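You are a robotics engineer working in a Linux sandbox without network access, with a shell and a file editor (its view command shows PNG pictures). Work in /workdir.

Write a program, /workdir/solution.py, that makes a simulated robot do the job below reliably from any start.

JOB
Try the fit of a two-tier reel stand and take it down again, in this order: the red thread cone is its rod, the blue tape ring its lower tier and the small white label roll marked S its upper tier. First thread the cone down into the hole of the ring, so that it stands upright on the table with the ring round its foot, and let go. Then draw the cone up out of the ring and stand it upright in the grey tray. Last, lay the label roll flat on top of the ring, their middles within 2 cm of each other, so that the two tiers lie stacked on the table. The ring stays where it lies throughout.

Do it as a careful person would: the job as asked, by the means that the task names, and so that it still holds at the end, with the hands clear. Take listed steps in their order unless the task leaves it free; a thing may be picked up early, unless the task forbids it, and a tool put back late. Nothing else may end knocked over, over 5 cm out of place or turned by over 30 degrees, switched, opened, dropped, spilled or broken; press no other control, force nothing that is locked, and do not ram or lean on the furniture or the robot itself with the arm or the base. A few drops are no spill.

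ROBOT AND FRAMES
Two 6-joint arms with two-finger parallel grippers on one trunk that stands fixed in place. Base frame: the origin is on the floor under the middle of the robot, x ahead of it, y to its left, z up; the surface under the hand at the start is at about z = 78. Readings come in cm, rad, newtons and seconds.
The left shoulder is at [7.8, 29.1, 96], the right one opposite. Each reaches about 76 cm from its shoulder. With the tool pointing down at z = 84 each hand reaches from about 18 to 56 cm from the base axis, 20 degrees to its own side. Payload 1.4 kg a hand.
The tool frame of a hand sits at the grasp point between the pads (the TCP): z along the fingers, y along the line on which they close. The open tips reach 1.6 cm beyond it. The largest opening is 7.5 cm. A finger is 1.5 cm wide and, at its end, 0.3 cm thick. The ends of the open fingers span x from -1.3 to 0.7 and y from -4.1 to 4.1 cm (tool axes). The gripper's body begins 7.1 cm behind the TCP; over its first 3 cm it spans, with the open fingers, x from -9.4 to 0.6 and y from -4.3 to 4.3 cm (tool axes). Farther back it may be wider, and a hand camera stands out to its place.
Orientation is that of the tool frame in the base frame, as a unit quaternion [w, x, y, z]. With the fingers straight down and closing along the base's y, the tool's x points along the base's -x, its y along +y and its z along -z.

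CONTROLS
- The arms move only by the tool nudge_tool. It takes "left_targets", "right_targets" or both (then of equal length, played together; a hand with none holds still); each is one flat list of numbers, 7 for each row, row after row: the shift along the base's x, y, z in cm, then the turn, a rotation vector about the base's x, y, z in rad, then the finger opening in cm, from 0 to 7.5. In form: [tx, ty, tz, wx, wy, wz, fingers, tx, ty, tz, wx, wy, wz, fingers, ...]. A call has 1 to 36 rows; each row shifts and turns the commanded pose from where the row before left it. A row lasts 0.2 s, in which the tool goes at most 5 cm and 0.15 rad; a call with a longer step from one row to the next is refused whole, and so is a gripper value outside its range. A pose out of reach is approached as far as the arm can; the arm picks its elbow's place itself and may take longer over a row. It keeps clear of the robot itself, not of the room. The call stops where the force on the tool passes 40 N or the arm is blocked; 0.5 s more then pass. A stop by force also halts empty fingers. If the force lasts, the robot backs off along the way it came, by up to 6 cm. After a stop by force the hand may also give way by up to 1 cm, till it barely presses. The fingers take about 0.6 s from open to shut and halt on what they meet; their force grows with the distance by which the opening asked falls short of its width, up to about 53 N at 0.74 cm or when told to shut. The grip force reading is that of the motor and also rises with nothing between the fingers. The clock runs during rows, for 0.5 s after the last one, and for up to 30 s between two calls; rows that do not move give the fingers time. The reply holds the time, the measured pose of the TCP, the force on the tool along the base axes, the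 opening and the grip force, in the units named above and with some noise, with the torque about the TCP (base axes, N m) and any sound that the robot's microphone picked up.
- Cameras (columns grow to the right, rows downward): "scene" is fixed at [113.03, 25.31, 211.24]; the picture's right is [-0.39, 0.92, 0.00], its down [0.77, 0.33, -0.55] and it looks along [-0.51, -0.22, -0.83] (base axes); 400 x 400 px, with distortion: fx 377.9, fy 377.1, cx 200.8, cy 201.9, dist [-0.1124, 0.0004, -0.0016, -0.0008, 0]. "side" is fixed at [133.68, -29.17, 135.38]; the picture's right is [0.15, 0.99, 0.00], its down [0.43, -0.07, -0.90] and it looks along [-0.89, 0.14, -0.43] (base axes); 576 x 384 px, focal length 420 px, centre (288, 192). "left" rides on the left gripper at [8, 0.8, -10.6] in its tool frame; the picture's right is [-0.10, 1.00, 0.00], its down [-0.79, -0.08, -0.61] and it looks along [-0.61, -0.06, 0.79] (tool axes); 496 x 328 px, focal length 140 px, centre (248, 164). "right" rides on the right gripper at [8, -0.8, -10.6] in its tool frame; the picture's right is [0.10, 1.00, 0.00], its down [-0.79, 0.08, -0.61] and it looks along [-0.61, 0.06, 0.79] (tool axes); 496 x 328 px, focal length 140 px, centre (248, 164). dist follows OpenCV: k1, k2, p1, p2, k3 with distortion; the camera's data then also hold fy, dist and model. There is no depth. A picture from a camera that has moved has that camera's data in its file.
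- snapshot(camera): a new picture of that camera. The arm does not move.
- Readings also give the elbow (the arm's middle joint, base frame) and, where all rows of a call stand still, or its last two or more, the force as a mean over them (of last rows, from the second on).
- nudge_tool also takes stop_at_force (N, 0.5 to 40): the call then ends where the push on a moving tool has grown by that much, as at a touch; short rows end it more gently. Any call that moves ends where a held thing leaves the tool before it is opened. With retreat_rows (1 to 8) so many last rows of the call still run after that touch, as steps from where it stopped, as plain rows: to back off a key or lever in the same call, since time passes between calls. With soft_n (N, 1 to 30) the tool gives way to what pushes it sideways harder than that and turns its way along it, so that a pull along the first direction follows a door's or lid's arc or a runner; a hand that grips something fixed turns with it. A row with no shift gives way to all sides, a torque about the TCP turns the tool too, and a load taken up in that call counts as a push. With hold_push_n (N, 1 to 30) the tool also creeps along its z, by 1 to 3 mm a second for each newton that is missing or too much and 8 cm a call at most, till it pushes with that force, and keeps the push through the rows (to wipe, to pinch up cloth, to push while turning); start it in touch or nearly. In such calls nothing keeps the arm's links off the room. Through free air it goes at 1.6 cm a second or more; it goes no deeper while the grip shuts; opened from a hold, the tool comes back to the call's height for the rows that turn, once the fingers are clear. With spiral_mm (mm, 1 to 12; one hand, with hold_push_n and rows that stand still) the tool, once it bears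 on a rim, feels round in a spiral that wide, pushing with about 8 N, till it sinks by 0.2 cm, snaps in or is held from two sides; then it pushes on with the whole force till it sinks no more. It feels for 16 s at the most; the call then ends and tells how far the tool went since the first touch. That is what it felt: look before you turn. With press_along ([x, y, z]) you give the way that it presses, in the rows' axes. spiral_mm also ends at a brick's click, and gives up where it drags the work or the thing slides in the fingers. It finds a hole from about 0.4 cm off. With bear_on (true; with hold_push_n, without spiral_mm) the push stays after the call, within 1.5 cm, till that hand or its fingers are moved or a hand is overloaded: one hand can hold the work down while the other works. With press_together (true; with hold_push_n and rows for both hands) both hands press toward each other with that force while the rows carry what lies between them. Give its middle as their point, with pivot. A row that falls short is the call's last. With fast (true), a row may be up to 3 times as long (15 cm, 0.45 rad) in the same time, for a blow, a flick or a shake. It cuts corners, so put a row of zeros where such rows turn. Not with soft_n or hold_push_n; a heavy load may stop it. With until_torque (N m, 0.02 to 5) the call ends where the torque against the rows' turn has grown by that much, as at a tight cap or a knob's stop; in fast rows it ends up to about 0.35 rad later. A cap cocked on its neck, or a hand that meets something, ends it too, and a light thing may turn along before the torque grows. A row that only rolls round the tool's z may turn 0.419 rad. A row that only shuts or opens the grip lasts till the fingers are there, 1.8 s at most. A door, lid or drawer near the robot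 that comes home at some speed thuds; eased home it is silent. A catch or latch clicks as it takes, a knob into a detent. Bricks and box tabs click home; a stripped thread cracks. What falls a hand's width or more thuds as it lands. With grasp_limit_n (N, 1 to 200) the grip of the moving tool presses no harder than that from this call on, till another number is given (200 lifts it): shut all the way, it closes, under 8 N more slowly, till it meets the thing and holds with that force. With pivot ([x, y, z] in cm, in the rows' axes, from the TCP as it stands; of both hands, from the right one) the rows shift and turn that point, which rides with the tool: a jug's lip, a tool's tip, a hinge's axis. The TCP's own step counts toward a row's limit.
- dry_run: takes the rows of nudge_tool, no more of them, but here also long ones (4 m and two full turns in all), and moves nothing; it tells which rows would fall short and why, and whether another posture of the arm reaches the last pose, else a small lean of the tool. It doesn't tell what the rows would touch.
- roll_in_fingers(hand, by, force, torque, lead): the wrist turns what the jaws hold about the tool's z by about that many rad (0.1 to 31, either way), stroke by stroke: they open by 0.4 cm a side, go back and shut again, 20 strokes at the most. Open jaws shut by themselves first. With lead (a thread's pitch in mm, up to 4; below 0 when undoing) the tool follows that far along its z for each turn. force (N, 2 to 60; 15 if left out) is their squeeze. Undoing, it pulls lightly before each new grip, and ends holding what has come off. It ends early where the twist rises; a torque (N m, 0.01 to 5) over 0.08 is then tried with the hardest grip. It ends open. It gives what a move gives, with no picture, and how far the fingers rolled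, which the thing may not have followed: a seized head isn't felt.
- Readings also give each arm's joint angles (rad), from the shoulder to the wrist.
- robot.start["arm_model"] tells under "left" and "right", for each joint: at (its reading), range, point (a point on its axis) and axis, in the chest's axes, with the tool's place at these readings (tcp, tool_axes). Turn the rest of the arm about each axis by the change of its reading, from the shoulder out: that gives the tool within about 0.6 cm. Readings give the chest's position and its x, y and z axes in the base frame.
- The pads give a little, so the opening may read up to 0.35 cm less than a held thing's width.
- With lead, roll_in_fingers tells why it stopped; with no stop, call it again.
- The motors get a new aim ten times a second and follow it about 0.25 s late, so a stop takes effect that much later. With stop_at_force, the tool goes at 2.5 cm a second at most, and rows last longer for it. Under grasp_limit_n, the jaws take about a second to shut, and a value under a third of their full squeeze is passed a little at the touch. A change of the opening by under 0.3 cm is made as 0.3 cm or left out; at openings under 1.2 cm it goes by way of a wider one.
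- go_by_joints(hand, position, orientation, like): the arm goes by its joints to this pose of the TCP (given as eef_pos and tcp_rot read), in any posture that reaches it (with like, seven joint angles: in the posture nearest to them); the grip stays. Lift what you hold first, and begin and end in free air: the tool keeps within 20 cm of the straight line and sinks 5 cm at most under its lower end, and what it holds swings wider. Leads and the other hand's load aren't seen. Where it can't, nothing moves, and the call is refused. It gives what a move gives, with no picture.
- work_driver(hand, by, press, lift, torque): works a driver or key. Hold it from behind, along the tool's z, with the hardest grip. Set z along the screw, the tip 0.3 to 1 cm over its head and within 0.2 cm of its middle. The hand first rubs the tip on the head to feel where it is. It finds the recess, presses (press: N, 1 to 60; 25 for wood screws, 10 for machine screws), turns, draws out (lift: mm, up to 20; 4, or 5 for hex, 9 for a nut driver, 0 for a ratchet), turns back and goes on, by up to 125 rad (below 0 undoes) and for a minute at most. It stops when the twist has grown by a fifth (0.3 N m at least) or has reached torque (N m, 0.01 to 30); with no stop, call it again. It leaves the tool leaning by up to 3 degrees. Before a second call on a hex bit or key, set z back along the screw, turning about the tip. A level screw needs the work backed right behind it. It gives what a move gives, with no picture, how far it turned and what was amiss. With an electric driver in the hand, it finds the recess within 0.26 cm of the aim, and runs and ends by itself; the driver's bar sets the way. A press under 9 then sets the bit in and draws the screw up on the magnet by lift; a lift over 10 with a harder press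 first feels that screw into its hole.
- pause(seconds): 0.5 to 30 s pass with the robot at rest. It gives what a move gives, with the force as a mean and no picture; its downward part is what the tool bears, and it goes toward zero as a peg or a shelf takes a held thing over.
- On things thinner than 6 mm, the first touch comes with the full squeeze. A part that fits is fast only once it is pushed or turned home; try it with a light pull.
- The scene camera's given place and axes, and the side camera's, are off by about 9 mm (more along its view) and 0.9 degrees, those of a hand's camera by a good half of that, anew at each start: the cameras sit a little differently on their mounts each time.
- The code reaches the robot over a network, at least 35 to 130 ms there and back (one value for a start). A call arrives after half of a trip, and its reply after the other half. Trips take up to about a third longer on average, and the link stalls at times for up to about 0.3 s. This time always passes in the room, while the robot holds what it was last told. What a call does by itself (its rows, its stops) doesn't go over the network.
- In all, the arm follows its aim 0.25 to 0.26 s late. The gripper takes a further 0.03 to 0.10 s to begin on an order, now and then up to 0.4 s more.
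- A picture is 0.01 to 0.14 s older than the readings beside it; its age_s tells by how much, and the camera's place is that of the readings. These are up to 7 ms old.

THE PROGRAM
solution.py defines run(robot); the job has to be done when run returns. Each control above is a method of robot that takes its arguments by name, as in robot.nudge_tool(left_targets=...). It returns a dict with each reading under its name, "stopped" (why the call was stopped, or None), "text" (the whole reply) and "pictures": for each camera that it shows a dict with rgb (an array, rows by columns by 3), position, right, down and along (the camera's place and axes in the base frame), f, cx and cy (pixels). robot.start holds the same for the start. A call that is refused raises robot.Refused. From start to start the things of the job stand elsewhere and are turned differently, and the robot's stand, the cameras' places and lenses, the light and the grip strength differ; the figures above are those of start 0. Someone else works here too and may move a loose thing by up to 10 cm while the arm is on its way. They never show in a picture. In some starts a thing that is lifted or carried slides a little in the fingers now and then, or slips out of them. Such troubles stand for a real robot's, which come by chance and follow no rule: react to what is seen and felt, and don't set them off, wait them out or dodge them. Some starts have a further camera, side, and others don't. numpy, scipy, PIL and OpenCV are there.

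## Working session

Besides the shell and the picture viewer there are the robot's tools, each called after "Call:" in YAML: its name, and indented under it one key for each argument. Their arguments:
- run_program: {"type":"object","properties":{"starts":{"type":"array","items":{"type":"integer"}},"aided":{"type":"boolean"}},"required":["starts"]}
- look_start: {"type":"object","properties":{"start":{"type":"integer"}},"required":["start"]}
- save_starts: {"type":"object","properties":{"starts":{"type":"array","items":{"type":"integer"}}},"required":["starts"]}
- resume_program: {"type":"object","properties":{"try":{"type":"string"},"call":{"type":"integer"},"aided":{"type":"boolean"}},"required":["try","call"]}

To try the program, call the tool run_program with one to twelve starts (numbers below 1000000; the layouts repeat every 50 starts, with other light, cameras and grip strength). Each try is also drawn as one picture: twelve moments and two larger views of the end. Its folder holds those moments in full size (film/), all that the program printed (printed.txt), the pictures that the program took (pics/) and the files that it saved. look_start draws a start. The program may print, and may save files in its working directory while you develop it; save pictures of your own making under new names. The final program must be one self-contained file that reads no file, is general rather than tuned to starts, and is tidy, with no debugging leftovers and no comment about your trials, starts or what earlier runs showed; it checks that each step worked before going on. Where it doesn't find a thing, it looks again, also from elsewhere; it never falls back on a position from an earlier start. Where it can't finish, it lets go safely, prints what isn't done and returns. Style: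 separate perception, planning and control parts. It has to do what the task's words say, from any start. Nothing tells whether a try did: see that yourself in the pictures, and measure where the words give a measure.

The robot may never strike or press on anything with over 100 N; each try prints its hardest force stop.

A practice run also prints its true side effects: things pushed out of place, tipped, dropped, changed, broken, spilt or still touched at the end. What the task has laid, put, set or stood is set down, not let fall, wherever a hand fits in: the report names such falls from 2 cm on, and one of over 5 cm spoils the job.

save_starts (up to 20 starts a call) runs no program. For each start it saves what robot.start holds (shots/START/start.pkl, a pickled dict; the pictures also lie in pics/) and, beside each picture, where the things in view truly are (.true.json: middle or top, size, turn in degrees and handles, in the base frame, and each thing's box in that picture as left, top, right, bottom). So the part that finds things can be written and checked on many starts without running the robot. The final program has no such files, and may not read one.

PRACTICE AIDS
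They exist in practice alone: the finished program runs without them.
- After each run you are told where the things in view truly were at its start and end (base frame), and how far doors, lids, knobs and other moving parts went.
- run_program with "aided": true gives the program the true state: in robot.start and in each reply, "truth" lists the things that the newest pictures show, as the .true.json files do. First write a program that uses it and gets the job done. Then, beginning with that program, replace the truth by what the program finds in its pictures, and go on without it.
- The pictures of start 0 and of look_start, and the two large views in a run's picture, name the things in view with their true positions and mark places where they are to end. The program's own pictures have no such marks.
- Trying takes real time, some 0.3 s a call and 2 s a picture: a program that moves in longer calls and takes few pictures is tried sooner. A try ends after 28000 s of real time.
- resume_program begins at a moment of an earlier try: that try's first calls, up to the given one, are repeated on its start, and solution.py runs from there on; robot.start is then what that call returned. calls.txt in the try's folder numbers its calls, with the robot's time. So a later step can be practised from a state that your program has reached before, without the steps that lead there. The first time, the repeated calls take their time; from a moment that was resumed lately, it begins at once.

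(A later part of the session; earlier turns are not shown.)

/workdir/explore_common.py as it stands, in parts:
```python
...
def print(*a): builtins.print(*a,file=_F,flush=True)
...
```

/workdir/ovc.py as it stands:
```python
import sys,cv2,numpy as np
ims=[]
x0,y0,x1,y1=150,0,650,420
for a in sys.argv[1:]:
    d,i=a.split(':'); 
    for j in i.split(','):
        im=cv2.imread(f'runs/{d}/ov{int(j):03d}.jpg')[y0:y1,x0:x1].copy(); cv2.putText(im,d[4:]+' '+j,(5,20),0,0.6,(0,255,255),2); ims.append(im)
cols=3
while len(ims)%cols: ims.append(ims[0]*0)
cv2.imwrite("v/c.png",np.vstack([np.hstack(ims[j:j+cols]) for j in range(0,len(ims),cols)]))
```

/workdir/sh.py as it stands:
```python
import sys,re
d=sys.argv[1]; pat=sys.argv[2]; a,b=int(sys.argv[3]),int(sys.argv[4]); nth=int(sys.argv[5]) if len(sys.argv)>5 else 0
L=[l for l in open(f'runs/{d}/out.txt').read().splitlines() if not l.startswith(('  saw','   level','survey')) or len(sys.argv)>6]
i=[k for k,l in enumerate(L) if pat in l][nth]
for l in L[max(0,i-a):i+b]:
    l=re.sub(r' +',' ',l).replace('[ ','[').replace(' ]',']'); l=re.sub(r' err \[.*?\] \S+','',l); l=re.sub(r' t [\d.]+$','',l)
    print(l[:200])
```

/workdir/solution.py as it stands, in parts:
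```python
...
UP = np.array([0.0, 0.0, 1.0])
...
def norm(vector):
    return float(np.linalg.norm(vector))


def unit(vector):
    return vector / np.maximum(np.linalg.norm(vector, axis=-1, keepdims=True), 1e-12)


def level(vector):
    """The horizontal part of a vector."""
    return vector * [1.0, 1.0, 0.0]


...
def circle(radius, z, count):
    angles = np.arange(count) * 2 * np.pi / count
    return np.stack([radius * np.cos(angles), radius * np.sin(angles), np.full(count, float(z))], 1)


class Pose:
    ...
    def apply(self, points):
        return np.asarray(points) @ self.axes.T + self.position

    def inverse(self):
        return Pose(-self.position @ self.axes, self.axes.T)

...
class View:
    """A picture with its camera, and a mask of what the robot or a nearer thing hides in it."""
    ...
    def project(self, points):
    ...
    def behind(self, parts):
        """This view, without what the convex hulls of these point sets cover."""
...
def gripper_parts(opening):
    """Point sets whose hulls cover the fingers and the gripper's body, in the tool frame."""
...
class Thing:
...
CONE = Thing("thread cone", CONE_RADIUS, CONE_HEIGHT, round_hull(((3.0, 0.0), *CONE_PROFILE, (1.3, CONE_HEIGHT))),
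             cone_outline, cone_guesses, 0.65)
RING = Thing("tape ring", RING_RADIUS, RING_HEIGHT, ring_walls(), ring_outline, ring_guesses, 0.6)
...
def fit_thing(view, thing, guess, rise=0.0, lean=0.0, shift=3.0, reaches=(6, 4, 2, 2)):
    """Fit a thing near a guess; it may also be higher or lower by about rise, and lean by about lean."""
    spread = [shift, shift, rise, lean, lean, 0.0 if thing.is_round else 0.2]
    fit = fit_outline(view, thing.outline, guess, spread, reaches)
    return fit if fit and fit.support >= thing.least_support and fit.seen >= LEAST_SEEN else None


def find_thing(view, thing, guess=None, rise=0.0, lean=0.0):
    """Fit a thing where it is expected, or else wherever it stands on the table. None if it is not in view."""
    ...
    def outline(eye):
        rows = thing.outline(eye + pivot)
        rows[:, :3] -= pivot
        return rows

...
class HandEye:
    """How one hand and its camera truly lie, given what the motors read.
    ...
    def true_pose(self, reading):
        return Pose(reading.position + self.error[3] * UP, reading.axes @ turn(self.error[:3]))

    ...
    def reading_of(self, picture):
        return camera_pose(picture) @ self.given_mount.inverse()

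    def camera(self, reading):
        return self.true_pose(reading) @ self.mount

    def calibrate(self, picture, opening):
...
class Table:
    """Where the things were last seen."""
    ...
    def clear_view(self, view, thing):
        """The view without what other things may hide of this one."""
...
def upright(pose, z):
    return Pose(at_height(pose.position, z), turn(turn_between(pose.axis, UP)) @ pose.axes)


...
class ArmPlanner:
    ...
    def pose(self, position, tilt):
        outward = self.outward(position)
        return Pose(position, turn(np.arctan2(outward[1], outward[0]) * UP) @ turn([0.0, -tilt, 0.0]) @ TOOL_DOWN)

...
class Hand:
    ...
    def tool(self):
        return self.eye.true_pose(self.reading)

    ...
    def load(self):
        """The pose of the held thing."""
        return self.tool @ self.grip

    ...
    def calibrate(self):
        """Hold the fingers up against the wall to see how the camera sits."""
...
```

Call:
run_program:
  starts: [1,2,3,5,6,7,8,9,10,20]
  aided: true

```text
start 1: the program ran to its end; ended at 267 s after 338 calls; force stops 0; side effects: red cone is still touched; picture: runs/010_start1/film.png
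truly, at the start (base frame, cm): thread cone middle [42.7, 18.3, 83.9], turned 44.0 degrees; olive table leaf top [51.5, -3.0, 78.0], turned -90.0 degrees; label tray top [60.9, 36.9, 78.4], turned 18.0 degrees; label roll middle [52.2, -19.4, 80.9], turned -22.0 degrees; masking tape middle [57.9, -1.6, 79.2], turned -90.0 degrees
truly, at the end (base frame, cm): thread cone middle [56.8, -7.0, 93.9], turned 22.0 degrees; olive table leaf top [51.5, -3.0, 78.0], turned -90.0 degrees; label tray top [60.9, 36.9, 78.4], turned 18.0 degrees; label roll middle [52.2, -19.4, 80.9], turned -22.0 degrees; masking tape middle [57.4, -1.6, 79.2], turned -91.0 degrees; shirt back panel middle [79.0, -9.1, 78.3], its own corners [[69.4, 19.8, 78.3], [70.0, -37.5, 78.2], [73.8, -35.6, 78.4], [81.1, 7.0, 78.5]], 57% lying open; shirt back panel middle [87.3, -8.2, 78.2], its own corners [[68.4, 19.3, 78.2], [69.8, -36.2, 78.2], [104.6, -33.8, 78.2], [97.6, 11.3, 78.3]], 100% lying open; shirt back panel middle [87.6, -7.3, 78.0], its own corners [[67.9, 21.2, 78.0], [70.4, -37.3, 78.0], [105.4, -33.6, 78.0], [102.6, 21.3, 78.0]], 100% lying open; shirt back panel middle [87.9, -8.9, 78.1], its own corners [[69.2, 20.6, 78.1], [70.1, -39.2, 78.0], [105.4, -36.1, 78.0], [103.1, 19.2, 78.1]], 100% lying open
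<run_path>.Failure: the thread cone could not be set down at the tray

start 2: the program ran to its end; ended at 152 s after 170 calls; force stops 0; side effects: none; picture: runs/010_start2/film.png
truly, at the start (base frame, cm): thread cone middle [48.9, 17.4, 83.9], turned -85.0 degrees; olive table leaf top [51.5, -3.0, 78.0], turned -90.0 degrees; label tray top [54.7, 35.8, 78.4], turned -132.0 degrees; label roll middle [43.0, -13.0, 80.9], turned -31.0 degrees; masking tape middle [48.6, 4.1, 79.2], turned -90.0 degrees; sorting tray middle [54.7, 35.8, 80.0], turned -132.0 degrees
truly, at the end (base frame, cm): thread cone middle [54.7, 35.9, 84.3], turned -63.0 degrees; olive table leaf top [51.5, -3.0, 78.0], turned -90.0 degrees; label tray top [54.7, 35.8, 78.4], turned -132.0 degrees; label roll middle [48.7, 4.1, 83.4], turned -17.0 degrees; masking tape middle [48.6, 4.1, 79.2], turned -90.0 degrees; sorting tray middle [54.7, 35.8, 80.0], turned -132.0 degrees

start 3: the program ran to its end; ended at 346 s after 458 calls; force stops 0; side effects: red cone is still touched; picture: runs/010_start3/film.png
truly, at the start (base frame, cm): thread cone middle [39.0, 13.6, 83.9], turned 15.0 degrees; olive table leaf top [46.5, -8.0, 78.0], turned -90.0 degrees; label tray top [48.8, 31.8, 78.4], turned 152.0 degrees; label roll middle [50.1, -21.3, 80.9], turned -22.0 degrees; masking tape middle [45.6, -2.6, 79.2], turned -90.0 degrees; sorting tray middle [48.8, 31.8, 80.0], turned 152.0 degrees
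truly, at the end (base frame, cm): thread cone middle [36.3, -19.3, 85.3], turned -48.0 degrees; olive table leaf top [46.5, -8.0, 78.0], turned -90.0 degrees; label tray top [48.8, 31.8, 78.4], turned 152.0 degrees; label roll middle [50.1, -21.3, 80.9], turned -22.0 degrees; masking tape middle [45.6, -2.6, 79.2], turned -90.0 degrees; shirt back panel middle [74.0, -14.1, 78.3], its own corners [[64.4, 14.8, 78.3], [65.0, -42.5, 78.2], [68.8, -40.6, 78.4], [76.1, 2.0, 78.5]], 57% lying open
<run_path>.Failure: the thread cone could not be set down at the tray

start 5: the program ran to its end; ended at 247 s after 410 calls; force stops 0; side effects: red cone is still touched; picture: runs/010_start5/film.png
truly, at the start (base frame, cm): thread cone middle [46.3, 8.0, 83.9], turned -89.0 degrees; olive table leaf top [51.5, -8.0, 78.0], turned -90.0 degrees; label tray top [57.7, 26.3, 78.4], turned 89.0 degrees; label roll middle [52.7, -20.3, 80.9], turned 164.0 degrees; masking tape middle [61.1, 6.2, 79.2], turned -90.0 degrees; sorting tray middle [57.7, 26.3, 80.0], turned 89.0 degrees
truly, at the end (base frame, cm): thread cone middle [56.0, -2.4, 90.1], turned -91.0 degrees; olive table leaf top [51.5, -8.0, 78.0], turned -90.0 degrees; label tray top [57.7, 26.3, 78.4], turned 89.0 degrees; label roll middle [52.7, -20.3, 80.9], turned 164.0 degrees; masking tape middle [60.3, 6.3, 79.2], turned -90.0 degrees; shirt back panel middle [79.0, -14.1, 78.3], its own corners [[69.4, 14.8, 78.3], [70.0, -42.5, 78.2], [73.8, -40.6, 78.4], [81.1, 2.0, 78.5]], 57% lying open; sorting tray middle [57.7, 26.3, 80.0], turned 89.0 degrees; shirt back panel middle [87.3, -13.2, 78.2], its own corners [[68.4, 14.3, 78.2], [69.8, -41.2, 78.2], [104.6, -38.8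, 78.2], [97.6, 6.3, 78.3]], 100% lying open; shirt back panel middle [87.6, -12.3, 78.0], its own corners [[67.9, 16.2, 78.0], [70.4, -42.3, 78.0], [105.4, -38.6, 78.0], [102.6, 16.3, 78.0]], 100% lying open; shirt back panel middle [87.9, -13.9, 78.1], its own corners [[69.2, 15.6, 78.1], [70.1, -44.2, 78.0], [105.4, -41.1, 78.0], [103.1, 14.2, 78.1]], 100% lying open; looped cloth scrap middle [81.0, 28.7, 78.5]; bundle ticket middle [81.6, 31.9, 78.0], its own corners [[78.0, 33.5, 78.0], [79.1, 29.0, 78.0], [85.1, 30.4, 78.0], [84.1, 34.9, 78.0]], 100% lying open
<run_path>.Failure: the thread cone could not be set down at the tray

start 6: the program ran to its end; ended at 199 s after 304 calls; force stops 0; side effects: red cone is still touched; picture: runs/010_start6/film.png
truly, at the start (base frame, cm): thread cone middle [38.2, 8.0, 83.9], turned -129.0 degrees; olive table leaf top [46.5, -3.0, 78.0], turned -90.0 degrees; label tray top [52.0, 13.4, 78.4], turned -86.0 degrees; label roll middle [38.0, -23.8, 80.9], turned -125.0 degrees; masking tape middle [55.8, -7.1, 79.2], turned -90.0 degrees; sorting tray middle [52.0, 13.4, 80.0], turned -86.0 degrees
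truly, at the end (base frame, cm): thread cone middle [55.9, -6.8, 85.5], turned -142.0 degrees; olive table leaf top [46.5, -3.0, 78.0], turned -90.0 degrees; label tray top [52.0, 13.4, 78.4], turned -86.0 degrees; label roll middle [38.0, -23.8, 80.9], turned -125.0 degrees; masking tape middle [55.9, -7.1, 79.2], turned -90.0 degrees; shirt back panel middle [74.0, -9.1, 78.3], its own corners [[64.4, 19.8, 78.3], [65.0, -37.5, 78.2], [68.8, -35.6, 78.4], [76.1, 7.0, 78.5]], 57% lying open; sorting tray middle [52.0, 13.4, 80.0], turned -86.0 degrees; shirt back panel middle [82.3, -8.2, 78.2], its own corners [[63.4, 19.3, 78.2], [64.8, -36.2, 78.2], [99.6, -33.8, 78.2], [92.6, 11.3, 78.3]], 100% lying open; shirt back panel middle [82.6, -7.3, 78.0], its own corners [[62.9, 21.2, 78.0], [65.4, -37.3, 78.0], [100.4, -33.6, 78.0], [97.6, 21.3, 78.0]], 100% lying open; shirt back panel middle [82.9, -8.9, 78.1], its own corners [[64.2, 20.6, 78.1], [65.1, -39.2, 78.0], [100.4, -36.1, 78.0], [98.1, 19.2, 78.1]], 100% lying open
<run_path>.Failure: the thread cone could not be set down at the tape ring

start 7: the program ran to its end; ended at 227 s after 210 calls; force stops 1, the hardest at 40 N; side effects: none; picture: runs/010_start7/film.png
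truly, at the start (base frame, cm): thread cone middle [46.1, -2.1, 83.9], turned 12.0 degrees; olive table leaf top [51.5, -13.0, 78.0], turned -90.0 degrees; label tray top [48.4, 21.0, 78.4], turned -20.0 degrees; label roll middle [45.3, -29.3, 80.9], turned -81.0 degrees; masking tape middle [60.3, -7.3, 79.2], turned -90.0 degrees; sorting tray middle [48.4, 21.0, 80.0], turned -20.0 degrees
truly, at the end (base frame, cm): thread cone middle [48.4, 21.1, 84.3], turned 26.0 degrees; olive table leaf top [51.5, -13.0, 78.0], turned -90.0 degrees; label tray top [48.4, 21.0, 78.4], turned -20.0 degrees; label roll middle [60.2, -7.2, 83.4], turned -58.0 degrees; masking tape middle [59.9, -7.2, 79.2], turned -90.0 degrees; sorting tray middle [48.4, 21.0, 80.0], turned -20.0 degrees

start 8: the program ran to its end; ended at 342 s after 554 calls; force stops 0; side effects: red cone is still touched; picture: runs/010_start8/film.png
truly, at the start (base frame, cm): thread cone middle [52.7, 6.1, 83.9], turned -104.0 degrees; olive table leaf top [46.5, -13.0, 78.0], turned -90.0 degrees; label tray top [54.4, 26.7, 78.4], turned -106.0 degrees; label roll middle [37.7, -25.5, 80.9], turned -92.0 degrees; masking tape middle [57.0, -7.6, 79.2], turned -90.0 degrees; sorting tray middle [54.4, 26.7, 80.0], turned -106.0 degrees
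truly, at the end (base frame, cm): thread cone middle [53.6, -11.6, 87.5], turned -113.0 degrees; olive table leaf top [46.5, -13.0, 78.0], turned -90.0 degrees; label tray top [54.4, 26.7, 78.4], turned -106.0 degrees; label roll middle [37.7, -25.5, 80.9], turned -92.0 degrees; masking tape middle [56.4, -7.2, 79.2], turned -90.0 degrees; shirt back panel middle [74.0, -19.1, 78.3], its own corners [[64.4, 9.8, 78.3], [65.0, -47.5, 78.2], [68.8, -45.6, 78.4], [76.1, -3.0, 78.5]], 57% lying open; shirt back panel middle [82.3, -18.2, 78.2], its own corners [[63.4, 9.3, 78.2], [64.8, -46.2, 78.2], [99.6, -43.8, 78.2], [92.6, 1.3, 78.3]], 100% lying open; shirt back panel middle [82.6, -17.3, 78.0], its own corners [[62.9, 11.2, 78.0], [65.4, -47.3, 78.0], [100.4, -43.6, 78.0], [97.6, 11.3, 78.0]], 100% lying open; shirt back panel middle [82.9, -18.9, 78.1], its own corners [[64.2, 10.6, 78.1], [65.1, -49.2, 78.0], [100.4, -46.1, 78.0], [98.1, 9.2, 78.1]], 100% lying open; sorting tray middle [54.4, 26.7, 80.0], turned -106.0 degrees; looped cloth scrap middle [76.0, 23.7, 78.5]
<run_path>.Failure: the thread cone could not be set down at the tray

start 9: the program ran to its end; ended at 298 s after 442 calls; force stops 0; side effects: red cone is still touched; picture: runs/010_start9/film.png
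truly, at the start (base frame, cm): thread cone middle [36.3, 4.7, 83.9], turned -151.0 degrees; olive table leaf top [46.5, -8.0, 78.0], turned -90.0 degrees; label tray top [55.8, 33.4, 78.4], turned -33.0 degrees; label roll middle [48.3, -34.0, 80.9], turned -170.0 degrees; masking tape middle [55.8, -11.2, 79.2], turned -90.0 degrees; sorting tray middle [55.8, 33.4, 80.0], turned -33.0 degrees
truly, at the end (base frame, cm): thread cone middle [54.2, -17.7, 90.2], turned -158.0 degrees; olive table leaf top [46.5, -8.0, 78.0], turned -90.0 degrees; label tray top [55.8, 33.4, 78.4], turned -33.0 degrees; label roll middle [48.3, -34.0, 80.9], turned -170.0 degrees; masking tape middle [56.4, -11.6, 79.2], turned -91.0 degrees; shirt back panel middle [74.0, -14.1, 78.3], its own corners [[64.4, 14.8, 78.3], [65.0, -42.5, 78.2], [68.8, -40.6, 78.4], [76.1, 2.0, 78.5]], 57% lying open; shirt back panel middle [82.3, -13.2, 78.2], its own corners [[63.4, 14.3, 78.2], [64.8, -41.2, 78.2], [99.6, -38.8, 78.2], [92.6, 6.3, 78.3]], 100% lying open; shirt back panel middle [82.9, -13.9, 78.1], its own corners [[64.2, 15.6, 78.1], [65.1, -44.2, 78.0], [100.4, -41.1, 78.0], [98.1, 14.2, 78.1]], 100% lying open; shirt back panel middle [82.6, -12.3, 78.0], its own corners [[62.9, 16.2, 78.0], [65.4, -42.3, 78.0], [100.4, -38.6, 78.0], [97.6, 16.3, 78.0]], 100% lying open
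<run_path>.Failure: the thread cone could not be set down at the tray

start 10: the program ran to its end; ended at 195 s after 200 calls; force stops 0; side effects: none; picture: runs/010_start10/film.png
truly, at the start (base frame, cm): thread cone middle [41.9, -0.9, 83.9], turned 107.0 degrees; olive table leaf top [51.5, -8.0, 78.0], turned -90.0 degrees; label tray top [55.0, 31.9, 78.4], turned 28.0 degrees; label roll middle [58.2, -24.6, 80.9], turned 101.0 degrees; masking tape middle [53.1, 2.9, 79.2], turned -90.0 degrees; sorting tray middle [55.0, 31.9, 80.0], turned 28.0 degrees
truly, at the end (base frame, cm): thread cone middle [55.4, 32.3, 84.3], turned 154.0 degrees; olive table leaf top [51.5, -8.0, 78.0], turned -90.0 degrees; label tray top [55.0, 32.3, 78.4], turned 27.0 degrees; label roll middle [53.5, 2.9, 83.4], turned 132.0 degrees; masking tape middle [53.2, 2.8, 79.2], turned -90.0 degrees; sorting tray middle [55.0, 32.3, 80.0], turned 27.0 degrees

start 20: the program ran to its end; ended at 292 s after 359 calls; force stops 0; side effects: none; picture: runs/010_start20/film.png
truly, at the start (base frame, cm): thread cone middle [33.2, 12.2, 83.9], turned -78.0 degrees; olive table leaf top [41.5, -13.0, 78.0], turned -90.0 degrees; label tray top [50.0, 17.0, 78.4], turned -90.0 degrees; label roll middle [47.2, -39.2, 80.9], turned 94.0 degrees; masking tape middle [42.5, -16.4, 79.2], turned -90.0 degrees; sorting tray middle [50.0, 17.0, 80.0], turned -90.0 degrees; shirt back panel middle [69.0, -19.1, 78.3], its own corners [[59.4, 9.8, 78.3], [60.0, -47.5, 78.2], [63.8, -45.6, 78.4], [71.1, -3.0, 78.5]], 57% lying open
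truly, at the end (base frame, cm): thread cone middle [49.0, 17.1, 84.3], turned -60.0 degrees; olive table leaf top [41.5, -13.0, 78.0], turned -90.0 degrees; label tray top [50.0, 17.0, 78.4], turned -90.0 degrees; label roll middle [42.2, -15.5, 83.4], turned 124.0 degrees; masking tape middle [42.0, -15.8, 79.2], turned -90.0 degrees; sorting tray middle [50.0, 17.0, 80.0], turned -90.0 degrees
```

```bash
cd /workdir && python3 summ.py 010 | cut -c1-330; python3 sh.py 010_start3 "== put thread cone tray" 0 75 0 1 | grep -v "guide\|level" | sed 's/ | roll[^|]*//; s/lead.*F/F/' | cut -c1-150
```

```text
010_start1 338  ringmove 0.5 roll-ring 18.5 z80.9 t0 m0.96 T45 P+[0.84-0.93] T37 P+[1.26-1.15] T39 P+[-0.540.14] T34 !the hand does not get over the tray !the hand does not get over the tray !the hand does not rise !the hand does not get over the tray !the hand does not rise !the hand does not rise !the hand does not rise !the h
010_start2 170  ringmove 0.0 roll-ring 0.1 z83.4 t0 m0.95 T24 P+[0.-0.01] T24 P+[-0.050.] m1.0 T29 P+[0.12-0.05]
010_start3 458  ringmove 0.0 roll-ring 19.2 z80.9 t0 m0.97 T24 !the thread cone has moved T24 P+[0.05-0.27] T24 !the hand does not get over the tray !the hand does not get over the tray !the hand does not get over the tray !the hand does not get over the tray !the hand does not rise !the hand does not get over the tray !the hand
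010_start5 410  ringmove 0.8 roll-ring 27.7 z80.9 t0 m0.96 T36 P+[-0.520.28] T31 !the hand does not get over the tray !the hand does not get over the tray !the hand does not get over the tray !the hand does not get over the tray !the hand does not get over the tray !the hand does not rise !the hand does not get over the tray !th
010_start6 304  ringmove 0.1 roll-ring 24.5 z80.9 t0 m0.94 T43 !the thread cone has slipped out of the fingers T52 !the thread cone does not come down !the hand does not get over the tape ring !the hand does not rise !the hand does not get over the tape ring !the hand does not get over the tape ring !the hand does not get over t
010_start7 210  ringmove 0.4 roll-ring 0.3 z83.4 t0 m0.96 T49 !the thread cone has moved T51 !the thread cone has slipped out of the fingers T51 P+[-0.28-0.12] T50 P+[0.380.02] m0.98 T36 !stopped in row 2 (right hand): the force on the tool passed P+[0.16-0.04]
010_start8 554  ringmove 0.7 roll-ring 26.2 z80.9 t0 m0.96 T46 !the hand does not get over the tape ring !the hand does not get over the tape ring !the hand does not get over the tape ring P+[-0.370.38] T41 !the hand does not get over the tray !the hand does not get over the tray !the hand does not rise !the hand does not get ov
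010_start9 442  ringmove 0.7 roll-ring 23.8 z80.9 t0 m0.99 T49 !the thread cone has moved T45 !the thread cone does not come down P+[0.19-0.11] T49 !the hand does not get over the tray !the hand does not get over the tray !the hand does not get over the tray !the hand does not get over the tray !the hand does not get over the tr
010_start10 200  ringmove 0.1 roll-ring 0.3 z83.4 t0 m0.95 T25 P+[-0.110.12] T24 !stopped in row 1 (left hand): the held thing left the tool; !the thread cone has slipped out of the fingers T24 P+[0.22-0.33] m0.92 T27 P+[0.17-0.16]
010_start20 359  ringmove 0.8 roll-ring 0.4 z83.4 t0 m0.92 T34 !the hand does not get over the tape ring !the hand does not get over the tape ring !the thread cone does not come down !the hand does not rise P+[-0.320.54] T31 P+[-0.220.13] m0.94 T24 !the label roll has slipped out of the fingers T24 P+[0.120.17]
== put thread cone tray tilt 24.0
 send [0. 0. 0.] moved [0.03 -0.04 0.] F [3.3, -2.6, 1.7] w 7.49 0.0
 send [4.3 -3.48 -6.7] moved [3.73 -3.23 -6.38] F [-6.5, 6.3, -2.7] w 7.49 0.0
 saw thread cone [45.53 -3.36 77.82] lean 0.5 sup 1.00 seen 0.67
 saw tape ring [45.29 -3.07 78.09] lean 0.2 sup 1.00 seen 0.65
LOOK 70 left tcp [40.86 0.59 91.9] cone [45.42 -3.34 78.] T[45.7, -2.8] z78.0 t0 | ring [45.31 -3.08 78.] T[45.6, -2.6] z78.0 t0
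 send [0.99 -0.91 -1.62] moved [0.86 -1.2 -1.63] F [-6.6, 5.5, -0.9] w 7.49 0.0
 saw thread cone [45.56 -3.19 77.93] lean 0.9 sup 1.00 seen 0.67
 saw tape ring [45.46 -2.97 78.07] lean 0.3 sup 0.98 seen 0.65
LOOK 72 left tcp [41.74 -0.54 90.32] cone [45.6 -3.23 78.] T[45.7, -2.8] z78.0 t0 | ring [45.47 -2.96 78.] T[45.6, -2.6] z78.0 t0
 send [0.74 -0.05 -0.62] moved [0.7 -0.01 -0.67] F [-6.6, 5.2, -1.0] w 7.49 0.0
 saw thread cone [45.66 -3.17 77.89] lean 0.9 sup 1.00 seen 0.70
 saw tape ring [45.53 -2.96 78.06] lean 0.4 sup 1.00 seen 0.66
LOOK 74 left tcp [42.48 -0.57 89.64] cone [45.67 -3.19 78.] T[45.7, -2.8] z78.0 t0 | ring [45.55 -2.95 78.] T[45.6, -2.6] z78.0 t0
 send [0.4 -0.25 -0.38] moved [0.46 -0.38 -0.18] F [-3.7, 1.8, 0.7] w 7.49 0.0
 saw thread cone [45.64 -3.16 77.94] lean 0.6 sup 1.00 seen 0.68
 saw tape ring [45.52 -2.9 78.07] lean 0.2 sup 0.99 seen 0.65
LOOK 76 left tcp [42.9 -0.92 89.45] cone [45.65 -3.16 78.] T[45.7, -2.8] z78.0 t0 | ring [45.54 -2.91 78.] T[45.6, -2.6] z78.0 t0
 send [0.25 -0.13 -0.57] moved [0.25 -0.14 -0.73] F [-5.0, 3.6, -1.7] w 7.49 0.0
 saw thread cone [45.64 -3.09 77.93] lean 1.4 sup 0.99 seen 0.68
 saw tape ring [45.56 -2.91 78.09] lean 0.4 sup 0.99 seen 0.66
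LOOK 78 left tcp [43.13 -1.03 88.72] cone [45.72 -3.18 78.] T[45.7, -2.8] z78.0 t0 | ring [45.58 -2.91 78.] T[45.6, -2.6] z78.0 t0
 send [0.78 -0.62 -0.74] moved [0.95 -0.77 -0.74] F [-5.5, 4.4, -0.9] w 7.49 0.1
 saw thread cone [45.64 -3.13 77.94] lean 1.7 sup 0.97 seen 0.70
 saw tape ring [45.53 -2.97 78.12] lean 0.4 sup 0.99 seen 0.67
LOOK 80 left tcp [44.02 -1.83 88.01] cone [45.73 -3.27 78.] T[45.7, -2.8] z78.0 t0 | ring [45.56 -2.97 78.] T[45.6, -2.6] z78.0 t0
 send [1.29 -1.08 -1.85] moved [1.24 -1.01 -1.78] F [-0.8, -0.8, -0.4] w 7.49 0.0
 saw thread cone [45.64 -3.06 77.97] lean 3.4 sup 1.00 seen 0.66
 saw tape ring [45.64 -2.94 78.09] lean 0.4 sup 0.98 seen 0.66
LOOK 82 left tcp [45.28 -2.79 86.22] cone [45.83 -3.26 78.] T[45.7, -2.8] z78.0 t0 | ring [45.65 -2.94 78.] T[45.6, -2.6] z78.0 t0
 send [0.7 -0.6 -0.82] moved [0.61 -0.44 -0.86] F [-5.2, 5.0, -1.2] w 7.49 0.2
 saw thread cone [45.61 -3.09 77.99] lean 2.5 sup 0.94 seen 0.70
 saw tape ring [45.59 -2.97 78.06] lean 0.4 sup 0.98 seen 0.67
LOOK 84 left tcp [45.85 -3.23 85.37] cone [45.76 -3.25 78.] T[45.7, -2.8] z78.0 t0 | ring [45.6 -2.96 78.] T[45.6, -2.6] z78.0 t0
 send [0. 0. 0.] moved [0.11 0.05 -0.01] F [-4.4, 2.7, 0.1] w 5.54 26.0
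 saw thread cone [45.43 -2.69 78.03] lean 7.0 sup 0.94 seen 0.35
 saw tape ring [45.57 -3. 78.04] lean 0.5 sup 0.97 seen 0.65
LOOK 86 left tcp [45.93 -3.16 85.36] cone* [45.43 -2.69 78.02] ax[4.9 -5.1] T[45.8, -2.7] z78.0 t0 | ring [45.57 -2.98 78.] T[45.6, -2.6] z78.0 t0
 send [0. 0. 0.6] moved [-0.15 0.17 0.07] F [-6.5, 6.6, -3.2] w 5.54 26.1
 send [0.15 -0.17 0.6] moved [0.27 -0.16 0.15] F [-7.0, 5.1, -2.8] w 5.54 25.7
 send [-0.12 -0.01 0.6] moved [-0.1 -0.02 0.09] F [2.1, -1.9, -1.2] w 5.54 26.4
 send [-0.02 0.01 0.6] moved [-0.16 0.13 0.04] F [0.1, 0.1, -4.1] w 5.54 25.6
 send [0.14 -0.12 0.6] moved [0.14 -0.16 0.72] F [3.9, -3.3, -1.3] w 5.54 25.6
 send [0. 0.04 0.6] moved [-0.13 0.02 0.38] F [0.9, 0.0, -3.5] w 5.54 25.8
```

```bash
cd /workdir && grep LOOK runs/010_start3/out.txt | sed -n '40,56p' | sed 's/ | roll[^|]*//; s/ err \[[^]]*\]//; s/  */ /g' | cut -c1-130;  grep LOOK runs/010_start8/out.txt | sed -n '9,20p' | sed 's/ | roll[^|]*//; s/ err \[[^]]*\]//; s/  */ /g' | cut -c1-130; ls runs/010_start3 | grep ov | sed -n 40,48p | tr '\n' ' '
```

```text
LOOK 118 left tcp [50.8 -2.6 94.4] -0.41 cone* [51.43 -3.08 85.02] ax[-0.2 1.8] T[51.3, -2.4] z84.8 t3 | ring [45.75 -2.76 78. ] T
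LOOK 120 left tcp [50.8 -2.6 94.39] -0.42 cone* [51.43 -3.08 85.01] ax[-0.2 1.8] T[51.3, -2.4] z84.8 t3 | ring [45.76 -2.75 78. ] 
LOOK 122 left tcp [50.8 -2.63 94.38] -0.43 cone* [51.44 -3.09 85. ] ax[-0.4 1.8] T[51.3, -2.4] z84.8 t3 | ring [45.77 -2.76 78. ] 
LOOK 124 left tcp [50.76 -2.67 94.39] -0.44 cone* [51.4 -3.13 85.01] ax[-0.3 1.8] T[51.2, -2.5] z84.8 t3 | ring [45.76 -2.77 78. ]
LOOK 126 left tcp [50.7 -2.73 94.35] -0.44 cone* [51.33 -3.21 84.96] ax[-0.1 1.8] T[51.2, -2.5] z84.8 t3 | ring [45.75 -2.75 78. ]
LOOK 128 left tcp [50.69 -2.75 94.29] -0.44 cone* [51.3 -3.22 84.9 ] ax[-0. 1.7] T[51.2, -2.5] z84.7 t3 | ring [45.76 -2.77 78. ] 
LOOK 130 left tcp [50.76 -3.07 94.26] -0.45 cone* [51.44 -3.59 84.88] ax[-0.5 2. ] T[51.2, -2.9] z84.7 t3 | ring [45.79 -2.76 78. 
LOOK 132 left tcp [50.7 -3.14 94.21] -0.46 cone* [51.38 -3.66 84.81] ax[-0.4 1.9] T[51.2, -2.9] z84.6 t3 | ring [45.78 -2.75 78. ]
LOOK 134 left tcp [50.66 -3.22 94.14] -0.46 cone* [51.34 -3.73 84.76] ax[-0.4 1.9] T[51.2, -3.0] z84.6 t3 | ring [45.79 -2.73 78. 
LOOK 136 left tcp [50.66 -3.23 94.13] -0.46 cone* [51.34 -3.74 84.75] ax[-0.4 1.9] T[51.2, -3.0] z84.6 t3 | ring [45.79 -2.74 78. 
LOOK 138 left tcp [50.6 -3.33 94.13] -0.46 cone* [51.27 -3.84 84.75] ax[-0.4 1.9] T[51.1, -3.1] z84.6 t3 | ring [45.8 -2.75 78. ] 
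LOOK 140 left tcp [50.61 -3.34 94.12] -0.46 cone* [51.29 -3.85 84.73] ax[-0.5 1.9] T[51.1, -3.2] z84.6 t3 | ring [45.8 -2.74 78. ]
LOOK 142 left tcp [50.52 -3.45 94.11] -0.45 cone* [51.2 -3.96 84.73] ax[-0.5 1.9] T[51.0, -3.3] z84.5 t3 | ring [45.8 -2.74 78. ] 
LOOK 155 left tcp [50.24 -3.26 94.16] -0.48 cone* [50.94 -3.84 84.76] ax[-0.5 2.2] T[50.8, -3.3] z84.6 t3 | ring [45.8 -2.62 78. ]
LOOK 157 left tcp [50.72 -3.77 95.69] -0.48 cone* [51.71 -4.59 86.3 ] ax[-1.9 3.6] T[51.4, -3.7] z86.0 t5 | tray [ 73.61 -54.23 78
LOOK 159 left tcp [50.61 -3.87 95.37] -0.48 cone* [51.55 -4.63 85.98] ax[-1.7 3.2] T[51.2, -3.8] z85.7 t5 | tray [ 73.69 -54.24 78
LOOK 161 left tcp [50.54 -3.91 95.22] -0.48 cone* [51.44 -4.63 85.82] ax[-1.5 3. ] T[51.1, -3.8] z85.6 t5 | tray [ 73.59 -54.23 78
LOOK 22 left tcp [53.44 5.21 85.79] -0.41 cone [52.91 5.58 78. ] T[52.7, 6.1] z78.0 t0 | ring* [57.65 -8.54 78.76] ax[-4.6 3.1] T[
LOOK 24 left tcp [53.45 5.24 85.81] -0.41 cone* [53.46 5.22 77.8 ] ax[-6.7 3.3] T[52.7, 6.1] z78.0 t0 | ring* [57.62 -8.55 78.78] 
LOOK 38 left tcp [53.42 5.34 90.35] -0.41 cone* [53.42 5.36 82.35] ax[-6.1 3. ] T[52.6, 6.1] z82.4 t0 | ring* [58.07 -8.68 78.97] 
LOOK 40 left tcp [56.75 -1.89 92.43] -0.41 cone* [56.28 -1.63 84.42] ax[-2.3 1.7] T[55.9, -0.9] z84.3 t4 | ring* [58.06 -8.83 78.4
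LOOK 42 left tcp [57.64 -5.31 91.33] -0.41 cone* [57.1 -4.95 83.34] ax[-1.5 1.1] T[56.8, -4.2] z83.1 t4 | ring* [57.96 -8.88 78.24
LOOK 44 left tcp [57.55 -5.42 91.35] -0.41 cone* [57.01 -5.06 83.36] ax[-1.5 1. ] T[56.7, -4.4] z83.1 t4 | ring* [57.96 -8.89 78.2
LOOK 46 left tcp [57.57 -5.47 91.13] -0.41 cone* [57.02 -5.11 83.14] ax[-1.3 1. ] T[56.8, -4.4] z82.9 t5 | ring* [57.95 -8.9 78.26
LOOK 48 left tcp [57.44 -5.63 91.07] -0.41 cone* [56.88 -5.26 83.08] ax[-1.1 0.9] T[56.6, -4.5] z82.8 t5 | ring* [57.94 -8.9 78.26
LOOK 50 left tcp [57.35 -5.74 90.77] -0.41 cone* [56.75 -5.33 82.78] ax[-0.8 0.6] T[56.5, -4.6] z82.5 t5 | ring* [57.93 -8.87 78.3
LOOK 52 left tcp [57.25 -5.85 90.7 ] -0.41 cone* [56.65 -5.44 82.72] ax[-0.7 0.6] T[56.4, -4.8] z82.4 t5 | ring* [57.91 -8.87 78.2
LOOK 54 left tcp [57.21 -6. 90.71] -0.41 cone* [56.64 -5.6 82.73] ax[-1. 0.7] T[56.4, -4.9] z82.4 t5 | ring* [57.91 -8.88 78.27] a
LOOK 56 left tcp [57.25 -6.07 90.55] -0.41 cone* [56.67 -5.65 82.57] ax[-1. 0.6] T[56.4, -5.0] z82.3 t5 | ring* [57.88 -8.89 78.26
ov118.jpg ov120.jpg ov122.jpg ov124.jpg ov126.jpg ov128.jpg ov130.jpg ov132.jpg ov134.jpg 
```

```bash
cd /workdir && python3 ovc.py 010_start8:22,24,44 010_start3:84,86,118; python3 sh.py 010_start8 "LOOK 24" 40 1 0 1 | grep -v "guide\|send" | sed 's/ | roll[^|]*//; s/lead.*F/F/' | cut -c1-150
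```

```text
LOOK 10 left tcp [48.71 8.18 89.81] cone [53.14 5.77 78.] T[52.7, 6.1] z78.0 t0
 saw thread cone [53.04 5.68 77.98] lean 0.3 sup 0.99 seen 1.00
 level [-0.02 0.19 0.28] sd [0.14 1.28 2.08] chi 0.03
LOOK 12 left tcp [49.45 7.71 89.7] cone [53.06 5.67 78.] T[52.7, 6.1] z78.0 t0
 saw thread cone [52.99 5.54 77.97] lean 0.1 sup 0.97 seen 1.00
 level [-0.03 0.06 0.05] sd [0.14 1.24 1.97] chi 0.03
LOOK 14 left tcp [49.94 7.4 89.42] cone [52.97 5.55 78.] T[52.7, 6.1] z78.0 t0
 saw thread cone [52.93 5.54 78.] lean 0.5 sup 0.96 seen 1.00
 level [-0. 0.29 0.47] sd [0.13 1.26 2.01] chi 0.05
LOOK 16 left tcp [49.99 7.21 88.73] cone [52.97 5.51 78.] T[52.7, 6.1] z78.0 t0
 saw thread cone [52.86 5.59 78.03] lean 0.8 sup 0.93 seen 1.00
 level [0.03 0.35 0.69] sd [0.13 1.19 1.92] chi 0.12
LOOK 18 left tcp [50.81 6.63 87.96] cone [52.94 5.55 78.] T[52.7, 6.1] z78.0 t0
 saw thread cone [52.37 5.79 78.04] lean 6.7 sup 0.87 seen 1.00
 level [0.04 3.01 6.02] sd [0.11 0.83 1.17] chi 18.17
 saw tape ring [57.62 -8.46 78.66] lean 4.6 sup 0.96 seen 0.74
 level [0.66 -2.61 -3.75] sd [0.18 0.63 0.65] chi 23.0
LOOK 20 left tcp [52.17 5.88 86.03] cone [52.91 5.54 78.] T[52.7, 6.1] z78.0 t0 | ring* [57.62 -8.46 78.66] ax[-3.7 2.6] T[57.0, -7.6] z78.0 t0
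 saw thread cone [52.66 5.66 77.86] lean 4.2 sup 0.81 seen 1.00
 level [-0.14 1.82 3.78] sd [0.11 0.8 1.09] chi 10.07
 saw tape ring [57.65 -8.54 78.76] lean 5.6 sup 0.99 seen 0.74
 level [0.76 -3.13 -4.65] sd [0.17 0.62 0.63] chi 42.35
LOOK 22 left tcp [53.44 5.21 85.79] cone [52.91 5.58 78.] T[52.7, 6.1] z78.0 t0 | ring* [57.65 -8.54 78.76] ax[-4.6 3.1] T[57.0, -7.6] z78.0 t0
 saw thread cone [53.46 5.22 77.8] lean 7.5 sup 0.90 seen 0.71
 saw tape ring [57.62 -8.55 78.78] lean 5.8 sup 0.96 seen 0.75
 level [0.78 -3.15 -4.82] sd [0.17 0.63 0.62] chi 44.77
LOOK 24 left tcp [53.45 5.24 85.81] cone* [53.46 5.22 77.8] ax[-6.7 3.3] T[52.7, 6.1] z78.0 t0 | ring* [57.62 -8.55 78.78] ax[-4.8 3.1] T[57.0, -7.6] 
```

View /workdir/v/c.png

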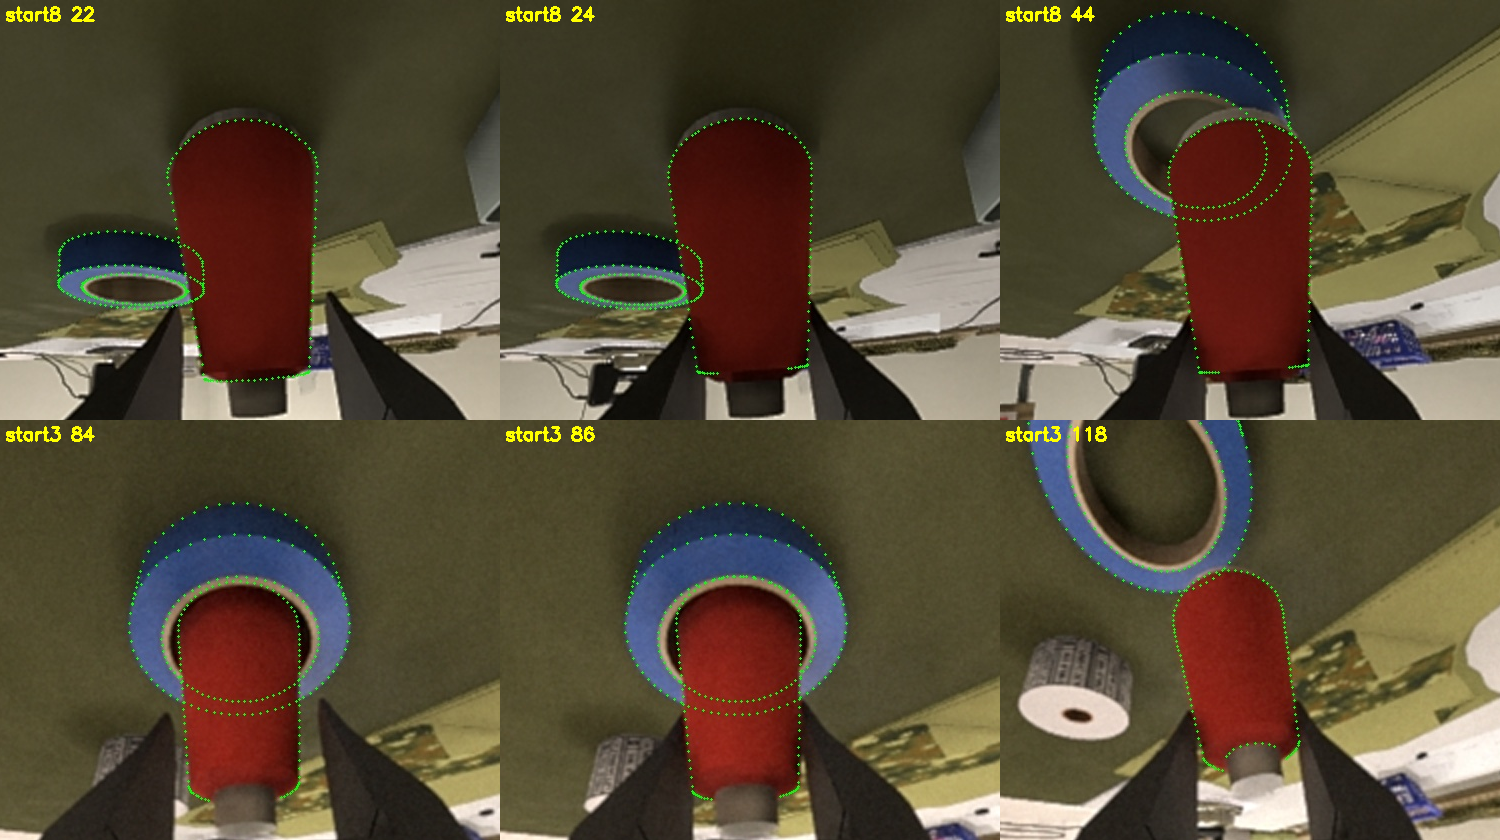

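```bash
cd /workdir && cat > prof.py <<'E'
import sys,pickle,os,glob,numpy as np,cv2
sys.path.insert(0,'/workdir'); os.chdir('/tmp')
import solution as S
from solution import *
os.chdir('/workdir')
frames=[]
for d in sorted(glob.glob('runs/009_*')+glob.glob('runs/010_*')):
    st,log=pickle.load(open(d+'/log.pkl','rb')); w=7.5; T={}
    hand=None
    for i,(n,k,r) in enumerate(log[:130]):
        if n=='nudge_tool' and 'left_targets' in k: w=r['left_gripper_width']
        if n!='snapshot' or k['camera']!='left': continue
        pic=r['pictures']['left']
        if hand is None:
            x=st['left_tcp_rot']; rd=Pose(st['left_eef_pos'],Rotation.from_quat([*x[1:],x[0]]).as_matrix())
            hand=HandEye(st['pictures']['left'],rd); hand.calibrate(pic,7.5); continue
        T={t['name']:t for t in r.get('truth',[])}
        if 'thread cone' not in T or 'masking tape' not in T or w<7.3: continue
        c,g=T['thread cone'],T['masking tape']
        if c['tilt'] or abs(c['foot_top_z'][0]-78)>0.05: continue
        rd=hand.reading_of(pic); v=View(pic); v.camera=hand.camera(rd); tool=hand.true_pose(rd)
        v=v.behind([tool.apply(p) for p in gripper_parts(w)])
        tb=Table()
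        cp=Pose([*c['centre'][:2],78]); rp=Pose([*g['centre'][:2],78])
        if norm(rp.position-v.camera.position)>30 or norm(cp.position-v.camera.position)>22: continue
        fc=find_thing(v,CONE,cp,2,0.1)
        if not fc: continue
        tb.poses={CONE:fc.pose,RING:rp}
        f=find_thing(tb.clear_view(v,RING),RING,rp,2,0.1)
        if not f or f.support<0.9 or f.seen<0.6: continue
        fix=upright(f.pose,78)@f.pose.inverse(); v.camera=fix@v.camera
        tb.poses={CONE:upright(fix@fc.pose,78),RING:upright(f.pose,78)}
        cv=tb.clear_view(v,CONE)
        fc=fit_thing(cv,CONE,tb.poses[CONE])
        if fc: frames.append((d,i+1,pic,cv.camera.position,cv.camera.axes,cv.hidden,fc.pose.position,norm(level(cp.position-rp.position))<2))
print(len(frames)); pickle.dump(frames,open('frames.pkl','wb'))
for f in frames[::6]: print(f[0],f[1],(f[3]-f[6]).round(1),f[7])
E
python3 prof.py
```

```text
53
runs/009_start0 68 [-9.5  9.2 14.9] True
runs/009_start21 22 [-11.1   4.5  14. ] False
runs/009_start4 66 [-12.1   9.5  14.9] True
runs/009_start7 60 [-14.7   9.5  12.9] True
runs/010_start10 20 [-7.9  8.7 13.9] False
runs/010_start2 18 [-13.    4.5  16.3] False
runs/010_start2 71 [-9.7  6.5 14.3] True
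runs/010_start3 82 [-8.4  8.3 15. ] True
runs/010_start8 20 [-12.    7.1  10.5] False
```

```bash
cd /workdir && cat > prof2.py <<'E'
import sys,pickle,os,numpy as np,cv2
sys.path.insert(0,'/workdir'); os.chdir('/tmp')
from solution import *
os.chdir('/workdir')
F=pickle.load(open('frames.pkl','rb'))
F=[f for f in F if not f[7]]
F.sort(key=lambda f:f[3][2]); print(len(F),[(f[0][5:],f[1],round(f[3][2]-78,1)) for f in F])
ims=[]
for f in [F[0],F[2],F[5],F[-3]]:
    v=View(f[2]); v.camera=Pose(f[3],f[4]); o=f[6]
    side=unit(np.cross(UP,f[3]-o)); 
    # picture resampled on the vertical plane through the axis, facing the eye
    S=50; u=np.arange(-4*S,4*S)/S; z=np.arange(int(13*S),int(-3*S),-1)/S
    P=o+u[None,:,None]*side+z[:,None,None]*UP
    px=v.project(P).astype(np.float32); im=cv2.remap(f[2]['rgb'][...,::-1].copy(),px[...,0],px[...,1],cv2.INTER_CUBIC)
    im=np.clip(im*1.6,0,255).astype(np.uint8)
    pts=o+CONE.outline(f[3]-o)[:,:3]; n=np.cross(side,UP); t=((o-f[3])@n)/((pts-f[3])@n); q=f[3]+t[:,None]*(pts-f[3])-o
    for a in q: cv2.circle(im,(int((a@side+4)*S),int((13-a[2])*S)),1,(0,255,0),-1)
    ims.append(im)
cv2.imwrite('v/c.png',np.hstack(ims))
E
python3 prof2.py
```

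```text
21 [('010_start7', 30, np.float64(8.9)), ('010_start8', 22, np.float64(10.4)), ('010_start8', 20, np.float64(10.5)), ('009_start4', 22, np.float64(12.3)), ('010_start8', 18, np.float64(12.4)), ('009_start4', 20, np.float64(13.2)), ('010_start2', 24, np.float64(13.2)), ('010_start2', 22, np.float64(13.5)), ('010_start10', 22, np.float64(13.5)), ('010_start10', 20, np.float64(13.9)), ('009_start21', 22, np.float64(14.0)), ('010_start3', 30, np.float64(14.6)), ('009_start21', 20, np.float64(14.9)), ('009_start4', 18, np.float64(14.9)), ('010_start2', 20, np.float64(15.3)), ('010_start3', 28, np.float64(15.4)), ('010_start10', 18, np.float64(15.8)), ('010_start2', 18, np.float64(16.3)), ('009_start21', 18, np.float64(16.6)), ('010_start2', 16, np.float64(17.0)), ('010_start3', 26, np.float64(17.4))]
```

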